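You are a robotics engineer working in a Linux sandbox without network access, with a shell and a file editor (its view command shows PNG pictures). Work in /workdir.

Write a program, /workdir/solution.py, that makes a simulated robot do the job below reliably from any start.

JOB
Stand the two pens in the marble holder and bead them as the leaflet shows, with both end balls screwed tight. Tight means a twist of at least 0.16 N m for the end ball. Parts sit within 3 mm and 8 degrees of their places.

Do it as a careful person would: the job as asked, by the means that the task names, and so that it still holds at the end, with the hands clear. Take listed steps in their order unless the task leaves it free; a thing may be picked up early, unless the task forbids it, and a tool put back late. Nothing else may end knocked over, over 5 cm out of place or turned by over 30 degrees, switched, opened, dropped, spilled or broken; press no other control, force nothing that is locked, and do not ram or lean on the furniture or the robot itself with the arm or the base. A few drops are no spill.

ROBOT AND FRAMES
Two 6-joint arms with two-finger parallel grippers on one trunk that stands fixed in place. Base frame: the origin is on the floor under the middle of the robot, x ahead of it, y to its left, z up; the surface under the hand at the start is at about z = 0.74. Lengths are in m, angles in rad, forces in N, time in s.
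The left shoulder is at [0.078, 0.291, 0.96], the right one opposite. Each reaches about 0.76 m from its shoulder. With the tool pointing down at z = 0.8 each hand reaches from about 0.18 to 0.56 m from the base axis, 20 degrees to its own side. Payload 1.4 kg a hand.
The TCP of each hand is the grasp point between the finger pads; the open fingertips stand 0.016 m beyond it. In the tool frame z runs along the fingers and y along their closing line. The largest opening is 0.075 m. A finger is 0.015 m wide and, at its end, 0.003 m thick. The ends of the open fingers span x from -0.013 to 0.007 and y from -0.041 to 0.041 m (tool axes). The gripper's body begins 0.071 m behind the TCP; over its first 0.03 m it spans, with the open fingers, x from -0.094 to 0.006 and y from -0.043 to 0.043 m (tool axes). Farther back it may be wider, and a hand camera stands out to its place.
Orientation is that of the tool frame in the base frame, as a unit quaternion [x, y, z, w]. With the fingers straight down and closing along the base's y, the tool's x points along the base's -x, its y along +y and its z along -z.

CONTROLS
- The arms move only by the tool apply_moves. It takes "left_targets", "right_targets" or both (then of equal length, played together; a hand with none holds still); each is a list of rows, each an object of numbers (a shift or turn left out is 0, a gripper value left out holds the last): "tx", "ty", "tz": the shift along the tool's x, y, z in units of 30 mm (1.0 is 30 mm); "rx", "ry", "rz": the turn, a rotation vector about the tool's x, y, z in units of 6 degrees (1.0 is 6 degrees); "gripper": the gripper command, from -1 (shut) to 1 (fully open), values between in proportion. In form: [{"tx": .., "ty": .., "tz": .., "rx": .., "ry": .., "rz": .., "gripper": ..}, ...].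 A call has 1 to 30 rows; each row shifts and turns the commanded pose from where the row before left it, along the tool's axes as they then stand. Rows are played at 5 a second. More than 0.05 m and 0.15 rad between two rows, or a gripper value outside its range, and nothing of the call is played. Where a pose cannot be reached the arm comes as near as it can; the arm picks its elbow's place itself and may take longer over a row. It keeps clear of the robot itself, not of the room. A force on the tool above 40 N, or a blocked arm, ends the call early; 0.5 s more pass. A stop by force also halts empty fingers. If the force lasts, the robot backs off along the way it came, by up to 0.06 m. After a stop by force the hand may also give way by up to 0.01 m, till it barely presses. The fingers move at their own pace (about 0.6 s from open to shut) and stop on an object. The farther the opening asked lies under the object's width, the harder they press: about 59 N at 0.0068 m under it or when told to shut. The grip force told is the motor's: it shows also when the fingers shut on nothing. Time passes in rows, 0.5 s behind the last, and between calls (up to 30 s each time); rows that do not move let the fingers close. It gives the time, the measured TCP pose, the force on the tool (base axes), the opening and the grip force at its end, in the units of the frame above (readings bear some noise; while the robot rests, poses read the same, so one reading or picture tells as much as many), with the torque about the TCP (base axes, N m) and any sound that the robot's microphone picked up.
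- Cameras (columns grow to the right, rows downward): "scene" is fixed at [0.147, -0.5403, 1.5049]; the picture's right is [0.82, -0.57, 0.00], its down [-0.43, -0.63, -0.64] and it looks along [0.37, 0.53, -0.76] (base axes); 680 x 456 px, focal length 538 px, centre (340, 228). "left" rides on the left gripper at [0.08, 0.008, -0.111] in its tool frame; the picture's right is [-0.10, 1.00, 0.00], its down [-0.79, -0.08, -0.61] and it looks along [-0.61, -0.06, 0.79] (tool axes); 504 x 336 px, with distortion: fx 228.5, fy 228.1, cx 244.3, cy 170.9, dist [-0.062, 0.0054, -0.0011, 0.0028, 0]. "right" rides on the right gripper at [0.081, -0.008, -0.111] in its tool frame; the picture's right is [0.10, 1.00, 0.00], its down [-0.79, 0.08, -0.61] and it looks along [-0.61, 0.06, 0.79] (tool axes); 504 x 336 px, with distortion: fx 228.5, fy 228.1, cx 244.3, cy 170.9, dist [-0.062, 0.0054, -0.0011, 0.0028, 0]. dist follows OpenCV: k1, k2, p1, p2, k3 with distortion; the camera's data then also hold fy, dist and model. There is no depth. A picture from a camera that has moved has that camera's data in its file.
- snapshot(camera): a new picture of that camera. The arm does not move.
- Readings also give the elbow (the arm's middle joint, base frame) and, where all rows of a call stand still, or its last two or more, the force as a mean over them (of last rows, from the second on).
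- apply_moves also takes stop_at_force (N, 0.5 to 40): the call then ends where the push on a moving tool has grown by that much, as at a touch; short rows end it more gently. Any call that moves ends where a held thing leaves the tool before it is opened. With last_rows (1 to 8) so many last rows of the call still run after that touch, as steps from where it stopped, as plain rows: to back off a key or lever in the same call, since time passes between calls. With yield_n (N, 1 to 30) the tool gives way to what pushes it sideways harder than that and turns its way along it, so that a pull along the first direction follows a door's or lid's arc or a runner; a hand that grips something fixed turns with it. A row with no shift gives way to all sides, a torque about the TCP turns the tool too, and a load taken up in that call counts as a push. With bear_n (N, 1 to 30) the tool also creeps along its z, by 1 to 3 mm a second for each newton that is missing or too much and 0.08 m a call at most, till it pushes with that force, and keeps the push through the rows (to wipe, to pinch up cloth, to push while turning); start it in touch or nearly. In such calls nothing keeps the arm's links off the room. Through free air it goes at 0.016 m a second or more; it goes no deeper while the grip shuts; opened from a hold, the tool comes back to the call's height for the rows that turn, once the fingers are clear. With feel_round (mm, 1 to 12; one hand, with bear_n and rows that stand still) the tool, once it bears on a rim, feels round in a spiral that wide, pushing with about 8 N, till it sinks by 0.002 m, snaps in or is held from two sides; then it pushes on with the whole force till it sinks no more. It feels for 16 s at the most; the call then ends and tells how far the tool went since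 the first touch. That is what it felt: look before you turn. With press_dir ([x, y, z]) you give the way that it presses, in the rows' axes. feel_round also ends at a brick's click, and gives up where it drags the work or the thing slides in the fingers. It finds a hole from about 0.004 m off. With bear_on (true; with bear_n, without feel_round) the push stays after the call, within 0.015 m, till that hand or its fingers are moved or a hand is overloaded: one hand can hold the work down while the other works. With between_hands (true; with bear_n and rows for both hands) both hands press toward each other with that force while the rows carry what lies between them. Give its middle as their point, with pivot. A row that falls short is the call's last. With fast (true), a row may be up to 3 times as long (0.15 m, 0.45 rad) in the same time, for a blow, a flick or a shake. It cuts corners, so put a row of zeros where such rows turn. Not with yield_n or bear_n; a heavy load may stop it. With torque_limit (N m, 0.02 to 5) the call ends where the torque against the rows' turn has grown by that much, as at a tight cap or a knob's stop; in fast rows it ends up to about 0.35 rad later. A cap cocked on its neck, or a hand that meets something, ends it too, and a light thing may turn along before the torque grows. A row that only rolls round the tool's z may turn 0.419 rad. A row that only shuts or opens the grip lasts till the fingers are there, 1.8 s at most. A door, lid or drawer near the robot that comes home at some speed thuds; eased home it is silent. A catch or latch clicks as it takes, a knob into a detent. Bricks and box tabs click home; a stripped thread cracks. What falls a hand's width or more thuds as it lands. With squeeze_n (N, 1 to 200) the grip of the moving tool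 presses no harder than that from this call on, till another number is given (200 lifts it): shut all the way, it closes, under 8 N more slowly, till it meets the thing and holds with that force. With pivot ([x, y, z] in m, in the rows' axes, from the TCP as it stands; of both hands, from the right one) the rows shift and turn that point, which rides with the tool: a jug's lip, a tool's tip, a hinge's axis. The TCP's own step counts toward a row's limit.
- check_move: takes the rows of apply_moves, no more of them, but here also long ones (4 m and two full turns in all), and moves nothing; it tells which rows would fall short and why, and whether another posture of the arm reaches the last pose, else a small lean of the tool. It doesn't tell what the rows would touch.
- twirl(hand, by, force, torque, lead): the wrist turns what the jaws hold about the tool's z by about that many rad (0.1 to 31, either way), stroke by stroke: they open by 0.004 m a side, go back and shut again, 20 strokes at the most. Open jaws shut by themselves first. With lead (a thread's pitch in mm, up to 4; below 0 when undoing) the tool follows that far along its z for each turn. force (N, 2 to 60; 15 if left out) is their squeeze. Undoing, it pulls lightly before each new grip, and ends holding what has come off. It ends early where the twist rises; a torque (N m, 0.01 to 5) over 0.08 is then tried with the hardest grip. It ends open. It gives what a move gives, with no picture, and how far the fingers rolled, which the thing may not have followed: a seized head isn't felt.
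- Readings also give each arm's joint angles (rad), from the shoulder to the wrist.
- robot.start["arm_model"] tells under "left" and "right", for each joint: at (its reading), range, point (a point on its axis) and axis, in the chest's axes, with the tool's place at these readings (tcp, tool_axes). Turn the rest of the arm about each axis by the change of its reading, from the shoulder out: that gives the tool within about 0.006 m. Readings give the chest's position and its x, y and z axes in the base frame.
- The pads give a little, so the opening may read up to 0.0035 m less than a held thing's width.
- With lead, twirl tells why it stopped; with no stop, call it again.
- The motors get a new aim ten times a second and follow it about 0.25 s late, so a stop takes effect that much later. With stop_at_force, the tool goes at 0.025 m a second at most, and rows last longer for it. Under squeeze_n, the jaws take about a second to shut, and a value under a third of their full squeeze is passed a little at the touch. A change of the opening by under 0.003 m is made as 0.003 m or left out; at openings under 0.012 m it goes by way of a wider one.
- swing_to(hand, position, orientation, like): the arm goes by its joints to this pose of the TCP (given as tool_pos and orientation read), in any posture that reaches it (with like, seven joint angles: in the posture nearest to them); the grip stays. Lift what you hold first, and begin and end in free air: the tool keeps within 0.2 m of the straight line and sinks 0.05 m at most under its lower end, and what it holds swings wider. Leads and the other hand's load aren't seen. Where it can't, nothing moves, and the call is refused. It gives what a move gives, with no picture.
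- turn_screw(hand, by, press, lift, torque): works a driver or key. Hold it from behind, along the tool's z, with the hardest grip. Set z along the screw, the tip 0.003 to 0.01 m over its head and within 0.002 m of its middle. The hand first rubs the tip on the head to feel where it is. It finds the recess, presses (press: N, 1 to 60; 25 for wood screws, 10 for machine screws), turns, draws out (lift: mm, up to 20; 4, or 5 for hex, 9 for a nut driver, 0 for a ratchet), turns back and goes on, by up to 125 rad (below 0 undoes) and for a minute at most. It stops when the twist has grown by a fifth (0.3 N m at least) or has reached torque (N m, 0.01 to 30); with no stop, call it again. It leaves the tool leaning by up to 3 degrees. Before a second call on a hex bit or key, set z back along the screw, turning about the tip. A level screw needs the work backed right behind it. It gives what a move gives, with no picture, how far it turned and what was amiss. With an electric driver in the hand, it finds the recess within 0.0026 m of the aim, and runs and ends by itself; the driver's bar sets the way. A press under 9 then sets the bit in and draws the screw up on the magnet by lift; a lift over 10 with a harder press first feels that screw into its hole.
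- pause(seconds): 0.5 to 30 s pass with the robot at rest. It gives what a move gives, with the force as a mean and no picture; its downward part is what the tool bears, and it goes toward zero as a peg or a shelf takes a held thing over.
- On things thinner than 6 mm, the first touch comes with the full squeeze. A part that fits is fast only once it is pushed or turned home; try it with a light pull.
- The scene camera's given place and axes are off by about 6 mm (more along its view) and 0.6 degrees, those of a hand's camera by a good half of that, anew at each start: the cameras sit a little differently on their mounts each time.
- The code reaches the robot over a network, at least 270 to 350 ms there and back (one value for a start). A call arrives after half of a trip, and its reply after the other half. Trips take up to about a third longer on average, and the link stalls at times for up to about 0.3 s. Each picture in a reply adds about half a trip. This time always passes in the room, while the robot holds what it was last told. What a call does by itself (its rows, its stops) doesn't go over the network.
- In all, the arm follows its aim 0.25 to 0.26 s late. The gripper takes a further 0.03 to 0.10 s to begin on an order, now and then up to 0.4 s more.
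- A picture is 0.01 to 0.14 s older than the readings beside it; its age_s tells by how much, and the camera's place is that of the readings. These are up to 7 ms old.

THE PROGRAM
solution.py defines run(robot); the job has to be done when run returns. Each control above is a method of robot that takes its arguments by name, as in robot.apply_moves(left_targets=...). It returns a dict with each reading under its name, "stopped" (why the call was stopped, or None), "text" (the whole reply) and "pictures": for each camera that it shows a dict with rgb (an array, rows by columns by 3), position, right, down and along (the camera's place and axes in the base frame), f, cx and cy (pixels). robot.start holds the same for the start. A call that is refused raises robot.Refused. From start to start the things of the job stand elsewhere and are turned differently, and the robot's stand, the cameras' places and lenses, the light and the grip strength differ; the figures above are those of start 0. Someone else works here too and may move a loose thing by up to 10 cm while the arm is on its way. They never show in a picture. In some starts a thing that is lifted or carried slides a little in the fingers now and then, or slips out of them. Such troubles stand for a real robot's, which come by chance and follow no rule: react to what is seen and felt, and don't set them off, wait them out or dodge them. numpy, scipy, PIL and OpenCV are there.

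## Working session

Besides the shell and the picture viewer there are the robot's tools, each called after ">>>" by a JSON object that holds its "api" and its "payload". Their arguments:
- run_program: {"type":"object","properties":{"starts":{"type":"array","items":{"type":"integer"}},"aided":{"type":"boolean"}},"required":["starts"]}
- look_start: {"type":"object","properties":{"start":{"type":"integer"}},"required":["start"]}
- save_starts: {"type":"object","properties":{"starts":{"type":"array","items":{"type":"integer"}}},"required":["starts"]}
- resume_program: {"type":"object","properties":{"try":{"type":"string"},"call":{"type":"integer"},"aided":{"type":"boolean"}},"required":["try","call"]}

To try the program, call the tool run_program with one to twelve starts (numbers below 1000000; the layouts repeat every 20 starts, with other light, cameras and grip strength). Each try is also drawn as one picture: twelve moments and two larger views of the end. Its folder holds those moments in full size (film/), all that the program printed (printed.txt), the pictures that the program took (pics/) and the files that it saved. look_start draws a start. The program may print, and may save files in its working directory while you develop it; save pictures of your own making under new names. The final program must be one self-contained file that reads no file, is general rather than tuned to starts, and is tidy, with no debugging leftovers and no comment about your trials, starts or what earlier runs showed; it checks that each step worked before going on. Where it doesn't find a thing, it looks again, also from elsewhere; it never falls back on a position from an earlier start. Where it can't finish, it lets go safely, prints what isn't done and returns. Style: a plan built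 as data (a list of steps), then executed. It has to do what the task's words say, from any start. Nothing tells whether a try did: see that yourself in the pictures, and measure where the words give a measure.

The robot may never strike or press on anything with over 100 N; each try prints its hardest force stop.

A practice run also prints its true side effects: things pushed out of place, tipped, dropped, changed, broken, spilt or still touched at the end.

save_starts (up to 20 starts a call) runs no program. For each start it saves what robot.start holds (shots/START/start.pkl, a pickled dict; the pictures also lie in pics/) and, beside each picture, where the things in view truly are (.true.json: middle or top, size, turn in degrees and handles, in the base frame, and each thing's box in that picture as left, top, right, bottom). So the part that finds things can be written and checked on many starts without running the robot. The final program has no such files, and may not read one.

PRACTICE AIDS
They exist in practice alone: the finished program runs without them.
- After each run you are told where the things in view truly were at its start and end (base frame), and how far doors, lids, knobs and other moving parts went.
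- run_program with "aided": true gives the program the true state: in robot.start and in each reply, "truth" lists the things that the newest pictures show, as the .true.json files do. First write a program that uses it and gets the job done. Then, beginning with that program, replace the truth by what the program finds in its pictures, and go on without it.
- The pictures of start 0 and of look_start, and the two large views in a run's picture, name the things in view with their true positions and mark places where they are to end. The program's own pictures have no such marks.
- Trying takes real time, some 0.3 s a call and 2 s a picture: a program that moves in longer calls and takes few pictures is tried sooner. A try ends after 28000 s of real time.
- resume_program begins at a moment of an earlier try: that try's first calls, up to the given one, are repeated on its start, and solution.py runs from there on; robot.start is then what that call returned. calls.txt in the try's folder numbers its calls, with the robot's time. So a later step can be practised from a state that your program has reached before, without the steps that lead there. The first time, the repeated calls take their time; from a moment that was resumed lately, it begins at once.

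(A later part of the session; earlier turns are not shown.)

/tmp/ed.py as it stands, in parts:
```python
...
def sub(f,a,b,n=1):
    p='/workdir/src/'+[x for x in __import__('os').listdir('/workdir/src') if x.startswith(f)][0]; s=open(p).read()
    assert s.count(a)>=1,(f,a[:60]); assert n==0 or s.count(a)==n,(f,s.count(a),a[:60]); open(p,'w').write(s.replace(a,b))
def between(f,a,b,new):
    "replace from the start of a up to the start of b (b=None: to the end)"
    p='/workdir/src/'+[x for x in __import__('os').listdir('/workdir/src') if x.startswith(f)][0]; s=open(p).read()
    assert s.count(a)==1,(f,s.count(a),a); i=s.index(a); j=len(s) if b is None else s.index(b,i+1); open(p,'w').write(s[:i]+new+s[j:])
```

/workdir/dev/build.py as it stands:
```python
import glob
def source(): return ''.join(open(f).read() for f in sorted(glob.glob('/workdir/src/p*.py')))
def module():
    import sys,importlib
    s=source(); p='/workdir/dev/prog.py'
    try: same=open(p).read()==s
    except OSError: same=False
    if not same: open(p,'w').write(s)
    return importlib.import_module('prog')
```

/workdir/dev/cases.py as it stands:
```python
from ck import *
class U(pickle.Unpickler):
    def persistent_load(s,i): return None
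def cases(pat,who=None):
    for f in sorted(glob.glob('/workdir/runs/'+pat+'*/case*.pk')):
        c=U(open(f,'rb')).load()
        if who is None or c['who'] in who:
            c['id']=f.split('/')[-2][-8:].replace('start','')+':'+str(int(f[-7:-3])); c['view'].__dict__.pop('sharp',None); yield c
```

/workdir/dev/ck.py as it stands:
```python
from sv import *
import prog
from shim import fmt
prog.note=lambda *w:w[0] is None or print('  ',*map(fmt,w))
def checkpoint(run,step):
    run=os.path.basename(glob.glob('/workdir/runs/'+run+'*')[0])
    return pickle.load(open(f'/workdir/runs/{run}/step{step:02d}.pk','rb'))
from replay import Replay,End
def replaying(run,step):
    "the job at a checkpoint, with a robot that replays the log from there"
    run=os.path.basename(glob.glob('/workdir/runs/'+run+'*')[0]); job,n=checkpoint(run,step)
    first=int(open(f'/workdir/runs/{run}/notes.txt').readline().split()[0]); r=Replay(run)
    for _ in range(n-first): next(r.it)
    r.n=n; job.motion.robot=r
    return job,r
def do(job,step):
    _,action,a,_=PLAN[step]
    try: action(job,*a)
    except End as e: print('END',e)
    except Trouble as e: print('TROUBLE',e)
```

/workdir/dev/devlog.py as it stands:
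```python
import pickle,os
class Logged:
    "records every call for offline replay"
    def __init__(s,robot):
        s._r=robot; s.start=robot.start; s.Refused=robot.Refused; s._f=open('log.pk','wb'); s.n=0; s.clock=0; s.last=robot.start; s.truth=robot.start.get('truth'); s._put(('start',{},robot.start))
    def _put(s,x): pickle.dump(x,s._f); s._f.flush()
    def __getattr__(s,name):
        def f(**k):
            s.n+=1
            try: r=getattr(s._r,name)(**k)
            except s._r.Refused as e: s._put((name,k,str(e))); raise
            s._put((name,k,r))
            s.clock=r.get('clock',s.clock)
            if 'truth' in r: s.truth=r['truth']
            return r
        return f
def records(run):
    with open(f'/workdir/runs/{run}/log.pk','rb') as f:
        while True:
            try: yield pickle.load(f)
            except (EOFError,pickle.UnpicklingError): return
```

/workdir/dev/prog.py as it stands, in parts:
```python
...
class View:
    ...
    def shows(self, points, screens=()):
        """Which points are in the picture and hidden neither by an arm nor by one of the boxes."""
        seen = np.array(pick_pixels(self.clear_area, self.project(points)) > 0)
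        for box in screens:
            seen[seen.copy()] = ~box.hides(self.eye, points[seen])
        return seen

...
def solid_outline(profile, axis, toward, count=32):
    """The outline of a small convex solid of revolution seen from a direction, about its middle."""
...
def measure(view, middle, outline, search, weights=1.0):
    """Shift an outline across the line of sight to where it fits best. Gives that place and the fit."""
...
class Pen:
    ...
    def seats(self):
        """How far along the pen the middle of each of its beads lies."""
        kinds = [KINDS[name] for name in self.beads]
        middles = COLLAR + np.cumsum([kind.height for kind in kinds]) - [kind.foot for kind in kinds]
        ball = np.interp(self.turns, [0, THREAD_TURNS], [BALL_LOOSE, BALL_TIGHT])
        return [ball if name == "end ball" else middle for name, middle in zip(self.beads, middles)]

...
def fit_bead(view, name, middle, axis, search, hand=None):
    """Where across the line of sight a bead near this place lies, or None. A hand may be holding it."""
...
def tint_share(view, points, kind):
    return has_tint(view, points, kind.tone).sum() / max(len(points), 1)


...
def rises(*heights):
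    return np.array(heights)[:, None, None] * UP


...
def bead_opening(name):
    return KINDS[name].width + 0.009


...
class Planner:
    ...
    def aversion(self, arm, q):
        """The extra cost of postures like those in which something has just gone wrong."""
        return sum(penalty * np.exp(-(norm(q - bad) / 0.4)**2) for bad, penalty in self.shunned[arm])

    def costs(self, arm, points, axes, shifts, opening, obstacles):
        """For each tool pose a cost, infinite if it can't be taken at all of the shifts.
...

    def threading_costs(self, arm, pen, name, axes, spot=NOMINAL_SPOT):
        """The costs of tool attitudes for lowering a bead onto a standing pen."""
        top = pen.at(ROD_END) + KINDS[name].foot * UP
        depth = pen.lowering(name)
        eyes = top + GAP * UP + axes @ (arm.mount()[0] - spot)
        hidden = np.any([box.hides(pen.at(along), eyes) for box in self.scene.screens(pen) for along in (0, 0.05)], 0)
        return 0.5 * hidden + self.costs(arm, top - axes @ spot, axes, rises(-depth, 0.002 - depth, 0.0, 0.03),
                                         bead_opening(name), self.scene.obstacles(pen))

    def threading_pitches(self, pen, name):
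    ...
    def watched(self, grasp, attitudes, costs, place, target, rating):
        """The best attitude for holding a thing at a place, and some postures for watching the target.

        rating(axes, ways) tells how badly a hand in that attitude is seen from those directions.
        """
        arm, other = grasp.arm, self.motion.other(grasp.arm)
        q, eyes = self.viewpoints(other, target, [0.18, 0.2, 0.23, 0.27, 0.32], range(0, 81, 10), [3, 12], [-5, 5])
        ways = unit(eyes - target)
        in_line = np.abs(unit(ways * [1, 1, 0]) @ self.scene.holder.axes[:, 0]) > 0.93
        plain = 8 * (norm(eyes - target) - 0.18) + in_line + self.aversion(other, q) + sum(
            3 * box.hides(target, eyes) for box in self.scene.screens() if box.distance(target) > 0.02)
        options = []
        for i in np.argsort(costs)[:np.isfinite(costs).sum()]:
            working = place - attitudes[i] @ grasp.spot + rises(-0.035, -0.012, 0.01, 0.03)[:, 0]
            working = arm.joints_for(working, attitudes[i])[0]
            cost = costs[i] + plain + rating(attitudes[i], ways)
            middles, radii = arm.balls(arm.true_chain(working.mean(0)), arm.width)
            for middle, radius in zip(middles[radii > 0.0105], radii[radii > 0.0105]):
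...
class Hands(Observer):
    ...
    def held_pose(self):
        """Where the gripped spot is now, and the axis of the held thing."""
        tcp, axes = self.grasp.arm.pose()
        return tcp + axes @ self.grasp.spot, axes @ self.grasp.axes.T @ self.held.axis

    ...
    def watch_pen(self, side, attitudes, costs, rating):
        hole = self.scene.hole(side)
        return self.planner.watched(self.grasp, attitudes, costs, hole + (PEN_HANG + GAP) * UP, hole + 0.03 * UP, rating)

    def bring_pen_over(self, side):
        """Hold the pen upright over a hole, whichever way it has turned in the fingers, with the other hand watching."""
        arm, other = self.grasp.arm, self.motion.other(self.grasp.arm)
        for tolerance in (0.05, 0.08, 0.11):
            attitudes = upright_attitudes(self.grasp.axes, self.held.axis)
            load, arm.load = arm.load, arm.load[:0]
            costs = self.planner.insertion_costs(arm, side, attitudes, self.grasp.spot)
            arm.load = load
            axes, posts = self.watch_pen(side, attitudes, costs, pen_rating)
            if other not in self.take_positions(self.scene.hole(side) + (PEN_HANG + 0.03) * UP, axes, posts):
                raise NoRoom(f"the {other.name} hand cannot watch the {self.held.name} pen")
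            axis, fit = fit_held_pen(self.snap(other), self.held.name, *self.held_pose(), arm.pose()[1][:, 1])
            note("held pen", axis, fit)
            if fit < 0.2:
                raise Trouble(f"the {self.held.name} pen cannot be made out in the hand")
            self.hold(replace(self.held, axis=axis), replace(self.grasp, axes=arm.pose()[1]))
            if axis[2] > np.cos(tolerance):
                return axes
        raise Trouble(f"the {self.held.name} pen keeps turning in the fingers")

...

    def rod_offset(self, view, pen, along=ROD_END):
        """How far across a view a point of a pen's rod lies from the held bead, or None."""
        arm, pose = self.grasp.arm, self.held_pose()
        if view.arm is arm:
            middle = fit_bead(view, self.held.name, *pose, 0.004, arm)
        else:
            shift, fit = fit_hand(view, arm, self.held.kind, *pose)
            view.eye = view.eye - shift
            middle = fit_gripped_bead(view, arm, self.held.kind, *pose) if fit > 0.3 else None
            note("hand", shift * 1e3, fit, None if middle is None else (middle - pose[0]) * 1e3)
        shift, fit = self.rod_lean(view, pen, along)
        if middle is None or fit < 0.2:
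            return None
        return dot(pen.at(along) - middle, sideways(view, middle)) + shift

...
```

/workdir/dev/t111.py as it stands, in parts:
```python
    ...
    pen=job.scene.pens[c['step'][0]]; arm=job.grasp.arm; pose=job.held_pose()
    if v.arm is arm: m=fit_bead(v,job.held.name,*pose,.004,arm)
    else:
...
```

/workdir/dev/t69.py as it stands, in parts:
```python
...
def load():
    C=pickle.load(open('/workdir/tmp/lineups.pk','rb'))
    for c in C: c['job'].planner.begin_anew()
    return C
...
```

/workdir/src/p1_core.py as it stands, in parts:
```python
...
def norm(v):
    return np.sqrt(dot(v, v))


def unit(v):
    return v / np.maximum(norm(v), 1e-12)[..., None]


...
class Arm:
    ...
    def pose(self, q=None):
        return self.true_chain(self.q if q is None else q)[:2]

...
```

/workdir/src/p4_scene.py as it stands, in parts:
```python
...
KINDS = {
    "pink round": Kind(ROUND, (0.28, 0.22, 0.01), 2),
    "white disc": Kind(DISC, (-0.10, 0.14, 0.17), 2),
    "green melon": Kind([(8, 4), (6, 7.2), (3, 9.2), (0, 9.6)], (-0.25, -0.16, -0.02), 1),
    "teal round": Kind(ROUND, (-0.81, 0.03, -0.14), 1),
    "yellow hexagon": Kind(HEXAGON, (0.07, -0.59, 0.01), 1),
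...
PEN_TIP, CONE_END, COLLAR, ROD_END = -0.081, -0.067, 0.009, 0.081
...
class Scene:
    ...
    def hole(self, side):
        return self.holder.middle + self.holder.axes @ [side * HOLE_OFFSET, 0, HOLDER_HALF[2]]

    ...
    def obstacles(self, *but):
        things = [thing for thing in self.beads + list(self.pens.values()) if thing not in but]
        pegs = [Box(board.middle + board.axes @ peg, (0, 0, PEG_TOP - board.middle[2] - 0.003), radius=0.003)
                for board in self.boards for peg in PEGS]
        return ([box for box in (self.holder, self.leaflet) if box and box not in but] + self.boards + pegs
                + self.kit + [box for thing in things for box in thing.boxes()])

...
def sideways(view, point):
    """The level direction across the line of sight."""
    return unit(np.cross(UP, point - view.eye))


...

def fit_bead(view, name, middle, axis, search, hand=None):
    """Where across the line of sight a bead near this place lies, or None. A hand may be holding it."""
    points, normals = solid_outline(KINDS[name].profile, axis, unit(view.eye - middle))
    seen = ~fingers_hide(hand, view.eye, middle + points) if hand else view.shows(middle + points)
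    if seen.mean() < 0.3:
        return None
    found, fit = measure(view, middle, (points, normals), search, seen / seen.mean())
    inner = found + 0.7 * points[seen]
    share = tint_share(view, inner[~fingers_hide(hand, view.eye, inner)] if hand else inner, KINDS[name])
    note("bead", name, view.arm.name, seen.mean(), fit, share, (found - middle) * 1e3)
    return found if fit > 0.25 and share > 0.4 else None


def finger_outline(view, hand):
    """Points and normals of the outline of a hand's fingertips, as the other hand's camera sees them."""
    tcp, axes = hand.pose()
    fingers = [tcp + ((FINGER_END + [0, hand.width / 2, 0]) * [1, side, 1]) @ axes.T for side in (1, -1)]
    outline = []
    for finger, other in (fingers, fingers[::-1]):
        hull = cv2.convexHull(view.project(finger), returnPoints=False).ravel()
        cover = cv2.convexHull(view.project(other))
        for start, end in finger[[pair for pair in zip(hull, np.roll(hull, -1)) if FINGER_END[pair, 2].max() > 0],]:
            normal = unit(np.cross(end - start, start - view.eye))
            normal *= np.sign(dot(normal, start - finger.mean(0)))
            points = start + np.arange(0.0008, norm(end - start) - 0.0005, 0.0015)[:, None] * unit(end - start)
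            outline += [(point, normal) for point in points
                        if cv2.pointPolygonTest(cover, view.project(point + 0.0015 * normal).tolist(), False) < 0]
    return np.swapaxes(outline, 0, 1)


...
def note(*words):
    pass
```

```bash
cd /workdir/dev; grep -n "def measure" -A14 ../src/*.py; grep -n "def pick_pixels" -A10 ../src/*.py; cat > t120.py <<'E'
from cases import *
prog.note=lambda *w:None
rows=[]
for f in sorted(glob.glob('/workdir/runs/058*/case*.pk')):
    run=f.split('/')[-2]; call=int(f[-7:-3])
    if run not in globals().get('T',{}):
        T=globals().setdefault('T',{}); T[run]=set(); on=False
        lo=None
        for l in open(f'/workdir/runs/{run}/notes.txt'):
            if 'STEP tighten' in l: lo=int(l.split()[0])
            elif lo is not None and ('STEP' in l): lo=None
            if lo is not None and ('holding' in l): T[run]|=set(range(int(l.split()[0]),int(l.split()[0])+20))
    if call not in T[run]: continue
    c=U(open(f,'rb')).load()
    if c['who']!='sight_ball': continue
    print(run[-3:],call,list(c)); break
E
python3 t120.py; grep -n "case" devlog.py shim.py build.py | head
```

```text
../src/p2a_view.py:178:def measure(view, middle, outline, search, weights=1.0):
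../src/p2a_view.py-179-    """Shift an outline across the line of sight to where it fits best. Gives that place and the fit."""
../src/p2a_view.py-180-    points, normals = outline
../src/p2a_view.py-181-    across = frame_along(unit(view.eye - middle))[:, :2].T
../src/p2a_view.py-182-    step = 0.7 * PIXEL * norm(view.eye - middle)
../src/p2a_view.py-183-    shift, fit = climb(lambda shifts: edge_score(
../src/p2a_view.py-184-        view, middle + (shifts @ across)[:, None] + points, normals, weights=weights),
../src/p2a_view.py-185-        [0, 0], [step, step], 2, int(search / step) + 1)
../src/p2a_view.py-186-    return middle + shift @ across, fit
../src/p2a_view.py:40:def pick_pixels(image, pixels):
../src/p2a_view.py-41-    """The image's values at these pixel positions; zero outside it."""
../src/p2a_view.py-42-    flat = np.zeros(((pixels.size // 2048 + 1) * 1024, 2), np.float32)
../src/p2a_view.py-43-    flat[:pixels.size // 2] = pixels.reshape(-1, 2)
../src/p2a_view.py-44-    values = cv2.remap(image, flat.reshape(-1, 1024, 2), None, cv2.INTER_LINEAR)
../src/p2a_view.py-45-    values = values.reshape((-1,) + image.shape[2:])[:pixels.size // 2]
../src/p2a_view.py-46-    return values.reshape(pixels.shape[:-1] + image.shape[2:])
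../src/p2a_view.py-47-
../src/p2a_view.py-48-
../src/p2a_view.py-49-class View:
../src/p2a_view.py-50-    """A picture from a hand camera, with the readings at which it was taken."""
240 640 ['job', 'view', 'who', 'step', 'truth']
shim.py:10:def run(robot,resume=None,last=99,hook=None,cases=True,fresh=None):
shim.py:34:        if cases and who.f_code.co_name not in('survey','look'):
shim.py:37:            P(open('case%04d.pk'%r.n,'wb')).dump(dict(job=s,view=v,who=who.f_code.co_name,step=plan[count[0]-1].arguments,truth=r.truth))
```

```bash
cd /workdir/dev; cat > t120.py <<'E'
from cases import *
prog.note=lambda *w:None
def new(view,name,middle,axis,search):
    points, normals = solid_outline(KINDS[name].profile, axis, unit(view.eye - middle))
    found, fit = measure(view, middle, (points, normals), search)
    return found,fit,tint_share(view, found + 0.7 * points, KINDS[name]),view.shows(middle+points).mean()
for d in sorted(glob.glob('/workdir/runs/058*')):
    calls=set()
    for l in open(d+'/notes.txt'):
        if 'holding' in l: calls|=set(range(int(l.split()[0]),int(l.split()[0])+20))
    out=[]
    for call in sorted(calls):
        f=f'{d}/case{call:04d}.pk'
        if not os.path.exists(f): continue
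        c=U(open(f,'rb')).load()
        if c['who']!='sight_ball': continue
        v=c['view']; v.__dict__.pop('sharp',None); pen=c['job'].scene.pens[c['step'][0]]; m=pen.at(pen.seats()[-1])
        old=fit_bead(v,'end ball',m,UP,.006); f,fit,share,seen=new(v,'end ball',m,UP,.006)
        out.append('%.2f/%.2f/%.1f:%s'%(seen,fit,share,'-' if old is None else '%.1f'%(norm(f-old)*1e3)))
    print(d[-3:],' '.join(out))
E
sed -i '1i import os' t120.py; python3 t120.py
```

```text
240 0.00/0.63/1.0:- 1.00/0.71/1.0:0.0 1.00/0.65/1.0:0.0 1.00/0.71/1.0:0.0 1.00/0.74/1.0:0.0 1.00/0.73/0.9:0.0
243 0.00/0.68/1.0:- 1.00/0.75/1.0:0.0 1.00/0.67/1.0:0.0 1.00/0.75/0.9:0.0 1.00/0.72/1.0:0.0 0.00/0.69/1.0:-
246 1.00/0.66/1.0:0.0 1.00/0.62/1.0:0.0 1.00/0.63/1.0:0.0 0.00/0.57/1.0:- 0.16/0.59/1.0:- 0.78/0.62/1.0:0.2 0.00/0.57/1.0:- 0.47/0.62/1.0:0.1 1.00/0.64/1.0:0.0
248 1.00/0.63/1.0:0.0 1.00/0.63/1.0:0.0 1.00/0.68/1.0:0.0 1.00/0.70/1.0:0.0 1.00/0.62/1.0:0.0 0.00/0.63/1.0:-
251 0.78/0.63/1.0:0.1 1.00/0.72/1.0:0.0 1.00/0.71/1.0:0.0 1.00/0.70/1.0:0.0 1.00/0.70/1.0:0.0 1.00/0.63/0.9:0.0
252 1.00/0.71/1.0:0.0 1.00/0.69/0.9:0.0 0.00/0.68/0.9:- 1.00/0.63/0.7:0.0 1.00/0.67/1.0:0.0 1.00/0.72/1.0:0.0
254 0.06/0.63/1.0:- 1.00/0.69/1.0:0.0 1.00/0.64/1.0:0.0 0.00/0.66/1.0:- 1.00/0.72/1.0:0.0 1.00/0.66/1.0:0.0
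255 0.19/0.67/1.0:- 1.00/0.67/1.0:0.0 1.00/0.66/1.0:0.0 0.09/0.63/1.0:- 1.00/0.63/0.9:0.0 1.00/0.64/1.0:0.0
257 1.00/0.67/1.0:0.0 1.00/0.64/1.0:0.0 0.31/0.58/1.0:0.4 1.00/0.70/1.0:0.0 1.00/0.74/0.9:0.0 1.00/0.71/1.0:0.0
259 1.00/0.69/1.0:0.0 1.00/0.63/1.0:0.0 0.38/0.62/1.0:1.8 1.00/0.75/1.0:0.0 1.00/0.74/1.0:0.0 1.00/0.68/1.0:0.0
```

```bash
cd /workdir/dev; grep -n "measure(" ../src/*.py; grep -n "class Arm" -A32 ../src/p1_core.py; sed -n 1,221p ../src/p8_job.py
```

```text
../src/p2a_view.py:178:def measure(view, middle, outline, search, weights=1.0):
../src/p4_scene.py:482:        found, fit = measure(view, bead.middle, outline, search, seen / seen.mean())
../src/p4_scene.py:540:    found, fit = measure(view, middle, (points, normals), search, seen / seen.mean())
../src/p4_scene.py:660:    return measure(view, middle, outline, 0.002)[1] - edge_score(view, rod, normals, paired=True).max()
161:class Arm:
162-    """One arm: its kinematics, the errors of its readings and its present state.
163-
164-    Joint vectors are always as read. Poses are true ones unless their name says 'read'.
165-    """
166-
167-    def __init__(self, name, start):
168-        self.name = name
169-        self.side = 1 if name == "right" else -1
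170-        self.base = np.array([0.06, -0.3 * self.side, 0.96])
171-        self.low, self.high = np.array(start["arm_model"][name]["range"])[JOINTS].T
172-        self.error = np.zeros(len(ERROR_SPREAD))
173-        self.expected_error = np.zeros(len(ERROR_SPREAD))
174-        self.table_tone = np.zeros(3, np.float32)
175-        self.load = np.zeros((0, 4))
176-        self.mounts = []
177-        self.read(start)
178-        self.aim = self.q.copy()
179-        self.note_mount(start["pictures"][name])
180-
181-    def read(self, reply):
182-        """Take over the readings of a reply."""
183-        axes = self.chain(np.array(reply[f"{self.name}_joint angles"])[JOINTS])[1]
184-        self.q = self.solve(np.array(reply[f"{self.name}_tool_pos"]), axes)[0]
185-        self.width = reply[f"{self.name}_gripper_width"]
186-        self.squeeze = reply[f"{self.name}_grasp_force"]
187-        note(setattr(self, "force", np.array(reply[f"{self.name}_wrist_force"])), setattr(self, "torque", np.array(reply[f"{self.name}_wrist_torque"])))
188-
189-    def note_mount(self, picture):
190-        """Average where the pictures' data put the camera in the tool frame."""
191-        point, axes = self.chain(self.q)[:2]
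192-        lens = np.stack([picture[key] for key in ("right", "down", "along")], -1)
193-        self.mounts.append(np.r_[axes.T @ (picture["position"] - point), turn_vector(axes.T @ lens)])


# ----------------------------------------------------------------------------------------------
# The job
# ----------------------------------------------------------------------------------------------

ATTEMPTS = 8
AWKWARD = 2.0  # from this cost of a grasp on, it may pay to move the thing first
LEFT, RIGHT = 1, -1


class Job(Hands):
    """The steps of the plan. Each can be begun anew after trouble, and goes on from where it had got to."""

    def __init__(self, robot):
        super().__init__(robot)
        self.holder_shifted = False

    def find_hidden(self):
        """Search, behind the holder first, for the beads that the survey did not show."""
        for name, kind in KINDS.items():
            while name not in SPARES and sum(bead.name == name for bead in self.scene.beads) < kind.wanted:
                self.last_seen = self.scene.holder.middle + [0.06, 0, 0]
                self.search_bead(name)

    def bring_holder_in_reach(self):
        """Leave the holder where it is, unless the job cannot be done with it there."""
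        now = self.planner.hardship(self.scene.holder_pose())
        note("hardship", now)
        if self.holder_shifted or now < HOPELESS:
            return
        self.put_back()
        shift = self.planner.holder_shift()
        note("shift", shift and (shift.pose - self.scene.holder_pose(), shift.cost))
        if shift and shift.cost < now - HOPELESS / 2:
            self.shift_holder(shift)
            self.holder_shifted = True
            self.check_holder()

    def clear_the_way(self):
        """Move the parts that the hands could no longer get at once the pens stand."""
        needed = self.scene.needed_beads()
        bearable = [max(self.planner.picking_cost(bead) + 0.3, 0.7) for bead in needed]
        with self.scene.holder_at(self.scene.holder_pose(), finished=True):
            barred = [bead for bead, cost in zip(needed, bearable) if self.planner.picking_cost(bead) > cost]
            threading = [self.planner.threading_pitches(self.scene.pens["gold"], bead.name) for bead in barred]
        for barred_bead, costs in zip(barred, threading):
            bead = self.locate_bead(barred_bead.name, barred_bead.middle)
            transfer = self.planner.transfer(bead, costs)
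            note("barred", bead.name, bool(transfer))
            if transfer:
                self.move_bead(bead, transfer)

    def hole_on(self, side):
        """The hole that is on the robot's left or right, or the one that is still free."""
        taken = [pen.hole for pen in self.scene.pens.values() if pen.hole]
        return -taken[0] if taken else side * (1 if self.scene.holder.axes[1, 0] > 0 else -1)

    def fetch_pen(self, name, hole):
        """Pick up a pen so that it can be stood in a hole, laying it down elsewhere first if need be."""
        for _ in range(3):
            pen = self.locate_pen(name)
            grasp = self.planner.pen_grasp(pen, hole)
            transfer = None if grasp and grasp.cost < AWKWARD else self.planner.pen_transfer(pen, hole)
            note("fetch", grasp and grasp.cost, transfer and (transfer.cost, transfer.place))
            if not grasp and not transfer:
                raise NoRoom(f"the {name} pen is out of reach")
            if cheapest([grasp, transfer]) is grasp:
                return self.pick_pen(pen, grasp)
            self.pick_pen(pen, transfer.pick)
            self.put_down(transfer.put.axes, transfer.place)
        raise Trouble(f"the {name} pen will not lie where it can be taken")

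    def stand(self, name, side):
        camera = self.arms[0]
        if name not in self.scene.pens or not self.scene.pens[name].hole:
            if not self.held:
                self.fetch_pen(name, self.hole_on(side))
            camera = self.insert_pen(self.hole_on(side))
        if not self.confirm(self.scene.pens[name], camera):
            del self.scene.pens[name]
            raise Trouble(f"the {name} pen does not stand in the holder")

    def move_bead(self, bead, transfer):
        self.pick_bead(bead, transfer.pick)
        self.put_down(transfer.put.axes, transfer.place)

    def fetch_bead(self, name, pen):
        """Pick up a bead so that it can be threaded, setting it down elsewhere first if need be."""
        threading = self.planner.threading_pitches(pen, name)
        for _ in range(4):
            bead = self.locate_bead(name, self.scene.holder.middle)
            grasp = self.planner.bead_grasp(bead, bead.middle, threading) if bead.axis[2] > 0.99 else None
            transfer = None if grasp and grasp.cost < AWKWARD else self.planner.transfer(bead, threading)
            note("fetch", grasp and grasp.cost, transfer and transfer.cost)
            if not grasp and not transfer:
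                raise NoRoom(f"the {name} is out of reach")
            if cheapest([grasp, transfer]) is grasp:
                return self.pick_bead(bead, grasp)
            self.move_bead(bead, transfer)
        raise Trouble(f"the {name} will not stand upright")

    def thread(self, pen_name, name, place):
        """Put a bead or end ball on a pen, on top of as many others as its place says."""
        pen, camera = self.scene.pens[pen_name], self.arms[0]
        if len(pen.beads) == place:
            if not self.held:
                self.fetch_bead(name, pen)
            camera = self.slip_on(pen)
        if not self.confirm(pen, camera):
            pen.beads.pop()
            raise Trouble(f"the {name} is not on the {pen_name} pen")

    def tighten(self, pen_name):
        pen = self.scene.pens[pen_name]
        self.check_holder()
        plan = self.planner.screwing(pen)
        if not plan:
            raise NoRoom(f"the hands cannot both get at the {pen_name} pen")
        self.screw_down(pen, plan)

    def inspect(self):
        self.check_holder()
        for pen in self.scene.pens.values():
            if not self.confirm(pen, self.arms[0]):
                raise Trouble(f"the {pen.name} pen does not look as it should")

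    def free_hands(self):
        """Draw both hands out of close quarters, the upper one first, and see if they still hold a part."""
        self.motion.call("pause", seconds=0.5)
        if self.held and not self.still_held():
            self.release()
        for arm in sorted(self.arms, key=lambda arm: -arm.pose()[0][2]):
            self.withdraw(arm)

    def put_back(self):
        if self.held:
            self.put_down(*self.origin)

    def recover(self):
        """Get ready for another attempt. A part stays in the hand only if the holder was the trouble."""
        self.free_hands()
        self.park_both()
        if self.scene.table:
            if not self.check_holder():
                self.put_back()
            self.bring_holder_in_reach()

    def attempt(self, step):
        """Carry out a step, with further attempts after trouble. Tells whether it is done.

        Pictures that show too little for a fit count as trouble, too.
        """
        self.planner.begin_anew()
        for number in range(ATTEMPTS):
            self.tidy_up()
            note("STEP", step.action.__name__, *step.arguments)
            try:
                if number:
                    self.recover()
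                step.action(self, *step.arguments)
                return True
            except (Trouble, ValueError, IndexError) as trouble:
                note(None if isinstance(trouble, Trouble) else "ERROR", __import__("traceback").format_exc())
                print(f"Trouble: {trouble}.")
                self.planner.learn_from(trouble)
        return False

    def stand_clear(self):
        """Put back whatever is held and take both hands away, as far as that can safely be done."""
        for action in (self.free_hands, self.put_back, self.park_both):
            try:
                action()
            except Trouble as trouble:
                print(f"Trouble: {trouble}.")


class Step(NamedTuple):
    """A line of the plan. If a vital one cannot be done, the job ends there."""
    text: str
    action: Callable
    arguments: tuple = ()
    vital: bool = True


BEADS = {"gold": ("pink round", "white disc", "green melon", "white disc", "pink round"),
         "purple": ("teal round", "yellow hexagon", "brown barrel", "orange hexagon")}
PLAN = [
    Step("find the parts", Job.survey),
    Step("find the holder", Job.check_holder),
    Step("find the parts that lie hidden", Job.find_hidden, vital=False),
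    Step("have the holder within reach", Job.bring_holder_in_reach),
    Step("move parts that the pens would bar", Job.clear_the_way, vital=False),
    Step("stand the gold pen in the holder", Job.stand, ("gold", LEFT)),
    Step("stand the purple pen in the holder", Job.stand, ("purple", RIGHT)),
    *(Step(f"thread bead {place + 1} of the {pen} pen ({bead})", Job.thread, (pen, bead, place))
      for pen, beads in BEADS.items() for place, bead in enumerate(beads)),
    Step("set an end ball on the gold pen", Job.thread, ("gold", "end ball", len(BEADS["gold"]))),
    Step("screw the gold pen's end ball tight", Job.tighten, ("gold",), vital=False),
    Step("set an end ball on the purple pen", Job.thread, ("purple", "end ball", len(BEADS["purple"]))),
    Step("screw the purple pen's end ball tight", Job.tighten, ("purple",)),
    Step("see that both pens look as in the leaflet", Job.inspect),
]


def run(robot):
    job, undone = Job(robot), list(PLAN)
    try:
        for step in PLAN:
            if job.attempt(step):
                undone.remove(step)
            elif step.vital:
                break
            else:
                job.stand_clear()
    finally:
        job.stand_clear()
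        if undone:
            print("Not done: " + "; ".join(step.text for step in undone) + ".")
        else:
            print("Both pens stand beaded in the holder, with their end balls tight.")
```

```bash
cd /workdir/dev; cp -r ../src ../tmp/src_058; python3 - <<'E'
from ed import *
between('p4','def fit_bead(','def finger_outline','''def fit_bead(view, name, middle, axis, search):
    """Where across the line of sight a bead lies that is near this place and in plain view, or None."""
    points, normals = solid_outline(KINDS[name].profile, axis, unit(view.eye - middle))
    found, fit = measure(view, middle, (points, normals), search)
    share = tint_share(view, found + 0.7 * points, KINDS[name])
    note("bead", name, view.arm.name, 1, fit, share, (found - middle) * 1e3)
    return found if fit > 0.25 and share > 0.4 else None


''')
sub('p1','''        self.mounts = []
''','''        self.mounts = []
        self.off_centre = [0.0]
''',1)
sub('p7','''    def rod_offset(self, view, pen, along=ROD_END):''','''    def centred_bead(self, view):
        """Where the holding hand's own camera has the bead. The fingers centre it, so all looks so far count."""
        arm, (spot, axis) = view.arm, self.held_pose()
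        side = sideways(view, spot) * np.sign(dot(sideways(view, spot), arm.pose()[1][:, 1]))
        found = fit_bead(view, self.held.name, spot, axis, 0.004)
        if found is not None:
            arm.off_centre.append(dot(found - spot, side))
        return spot + np.median(arm.off_centre) * side

    def rod_offset(self, view, pen, along=ROD_END):''',1)
sub('p7','middle = fit_bead(view, self.held.name, *pose, 0.004, arm)','middle = self.centred_bead(view)',1)
sub('p7','''        hole = self.scene.hole(side)
        return self.planner.watched(self.grasp, attitudes, costs, hole + (PEN_HANG + GAP) * UP, hole + 0.03 * UP, rating)
''','''        """The best of these attitudes for the pen over a hole, and postures for the other hand to watch it."""
        place, target = self.scene.hole(side) + rises(PEN_HANG + GAP, 0.03)[:, 0]
        return self.planner.watched(self.grasp, attitudes, costs, place, target, rating)
''',1)
sub('p7','"""Hold the pen upright over a hole, whichever way it has turned in the fingers, with the other hand watching."""','"""Hold the pen upright over a hole, however it has turned in the fingers, with the other hand watching."""',1)
sub('p5','''    def threading_costs(self, arm''','''    def in_line(self, ways):
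        """Whether one standing pen is behind the other when seen from these directions."""
        return np.abs(unit(ways * [1, 1, 0]) @ self.scene.holder.axes[:, 0]) > 0.93

    def threading_costs(self, arm''',1)
sub('p5','''        return 0.5 * hidden + self.costs(arm, top - axes @ spot, axes, rises(-depth, 0.002 - depth, 0.0, 0.03),
                                         bead_opening(name), self.scene.obstacles(pen))
''','''        return 0.5 * hidden + 0.3 * self.in_line(eyes - top) + self.costs(
            arm, top - axes @ spot, axes, rises(-depth, 0.002 - depth, 0.0, 0.03), bead_opening(name),
            self.scene.obstacles(pen))
''',1)
sub('p5','''        in_line = np.abs(unit(ways * [1, 1, 0]) @ self.scene.holder.axes[:, 0]) > 0.93
        plain = 8 * (norm(eyes - target) - 0.18) + in_line + self.aversion(other, q) + sum(''','''        plain = 8 * (norm(eyes - target) - 0.18) + self.in_line(ways) + self.aversion(other, q) + sum(''',1)
E
sed -i 's/,\*pose,.004,arm)/,*pose,.004)/' t111.py; grep -n "def fit_bead" -B3 -A12 ../src/p4_scene.py; grep -n "fingers_hide" ../src/*.py | wc -l; python3 final.py; cd ..; cat dev/go.sh
```

```text
531-    return hidden
532-
533-
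534:def fit_bead(view, name, middle, axis, search):
535-    """Where across the line of sight a bead lies that is near this place and in plain view, or None."""
536-    points, normals = solid_outline(KINDS[name].profile, axis, unit(view.eye - middle))
537-    found, fit = measure(view, middle, (points, normals), search)
538-    share = tint_share(view, found + 0.7 * points, KINDS[name])
539-    note("bead", name, view.arm.name, 1, fit, share, (found - middle) * 1e3)
540-    return found if fit > 0.25 and share > 0.4 else None
541-
542-
543-def finger_outline(view, hand):
544-    """Points and normals of the outline of a hand's fingertips, as the other hand's camera sees them."""
545-    tcp, axes = hand.pose()
546-    fingers = [tcp + ((FINGER_END + [0, hand.width / 2, 0]) * [1, side, 1]) @ axes.T for side in (1, -1)]
4
undefined set()
lines 2960 long []
#!/bin/bash
# builds the program; go.sh [arguments for shim.run]
cd /workdir/dev; python3 -c "import build; build.module()" || exit 1
cat > /workdir/solution.py <<F
import sys; sys.path[:0]=['/workdir/dev']
import shim
def run(robot): shim.run(robot,$1)
F
```

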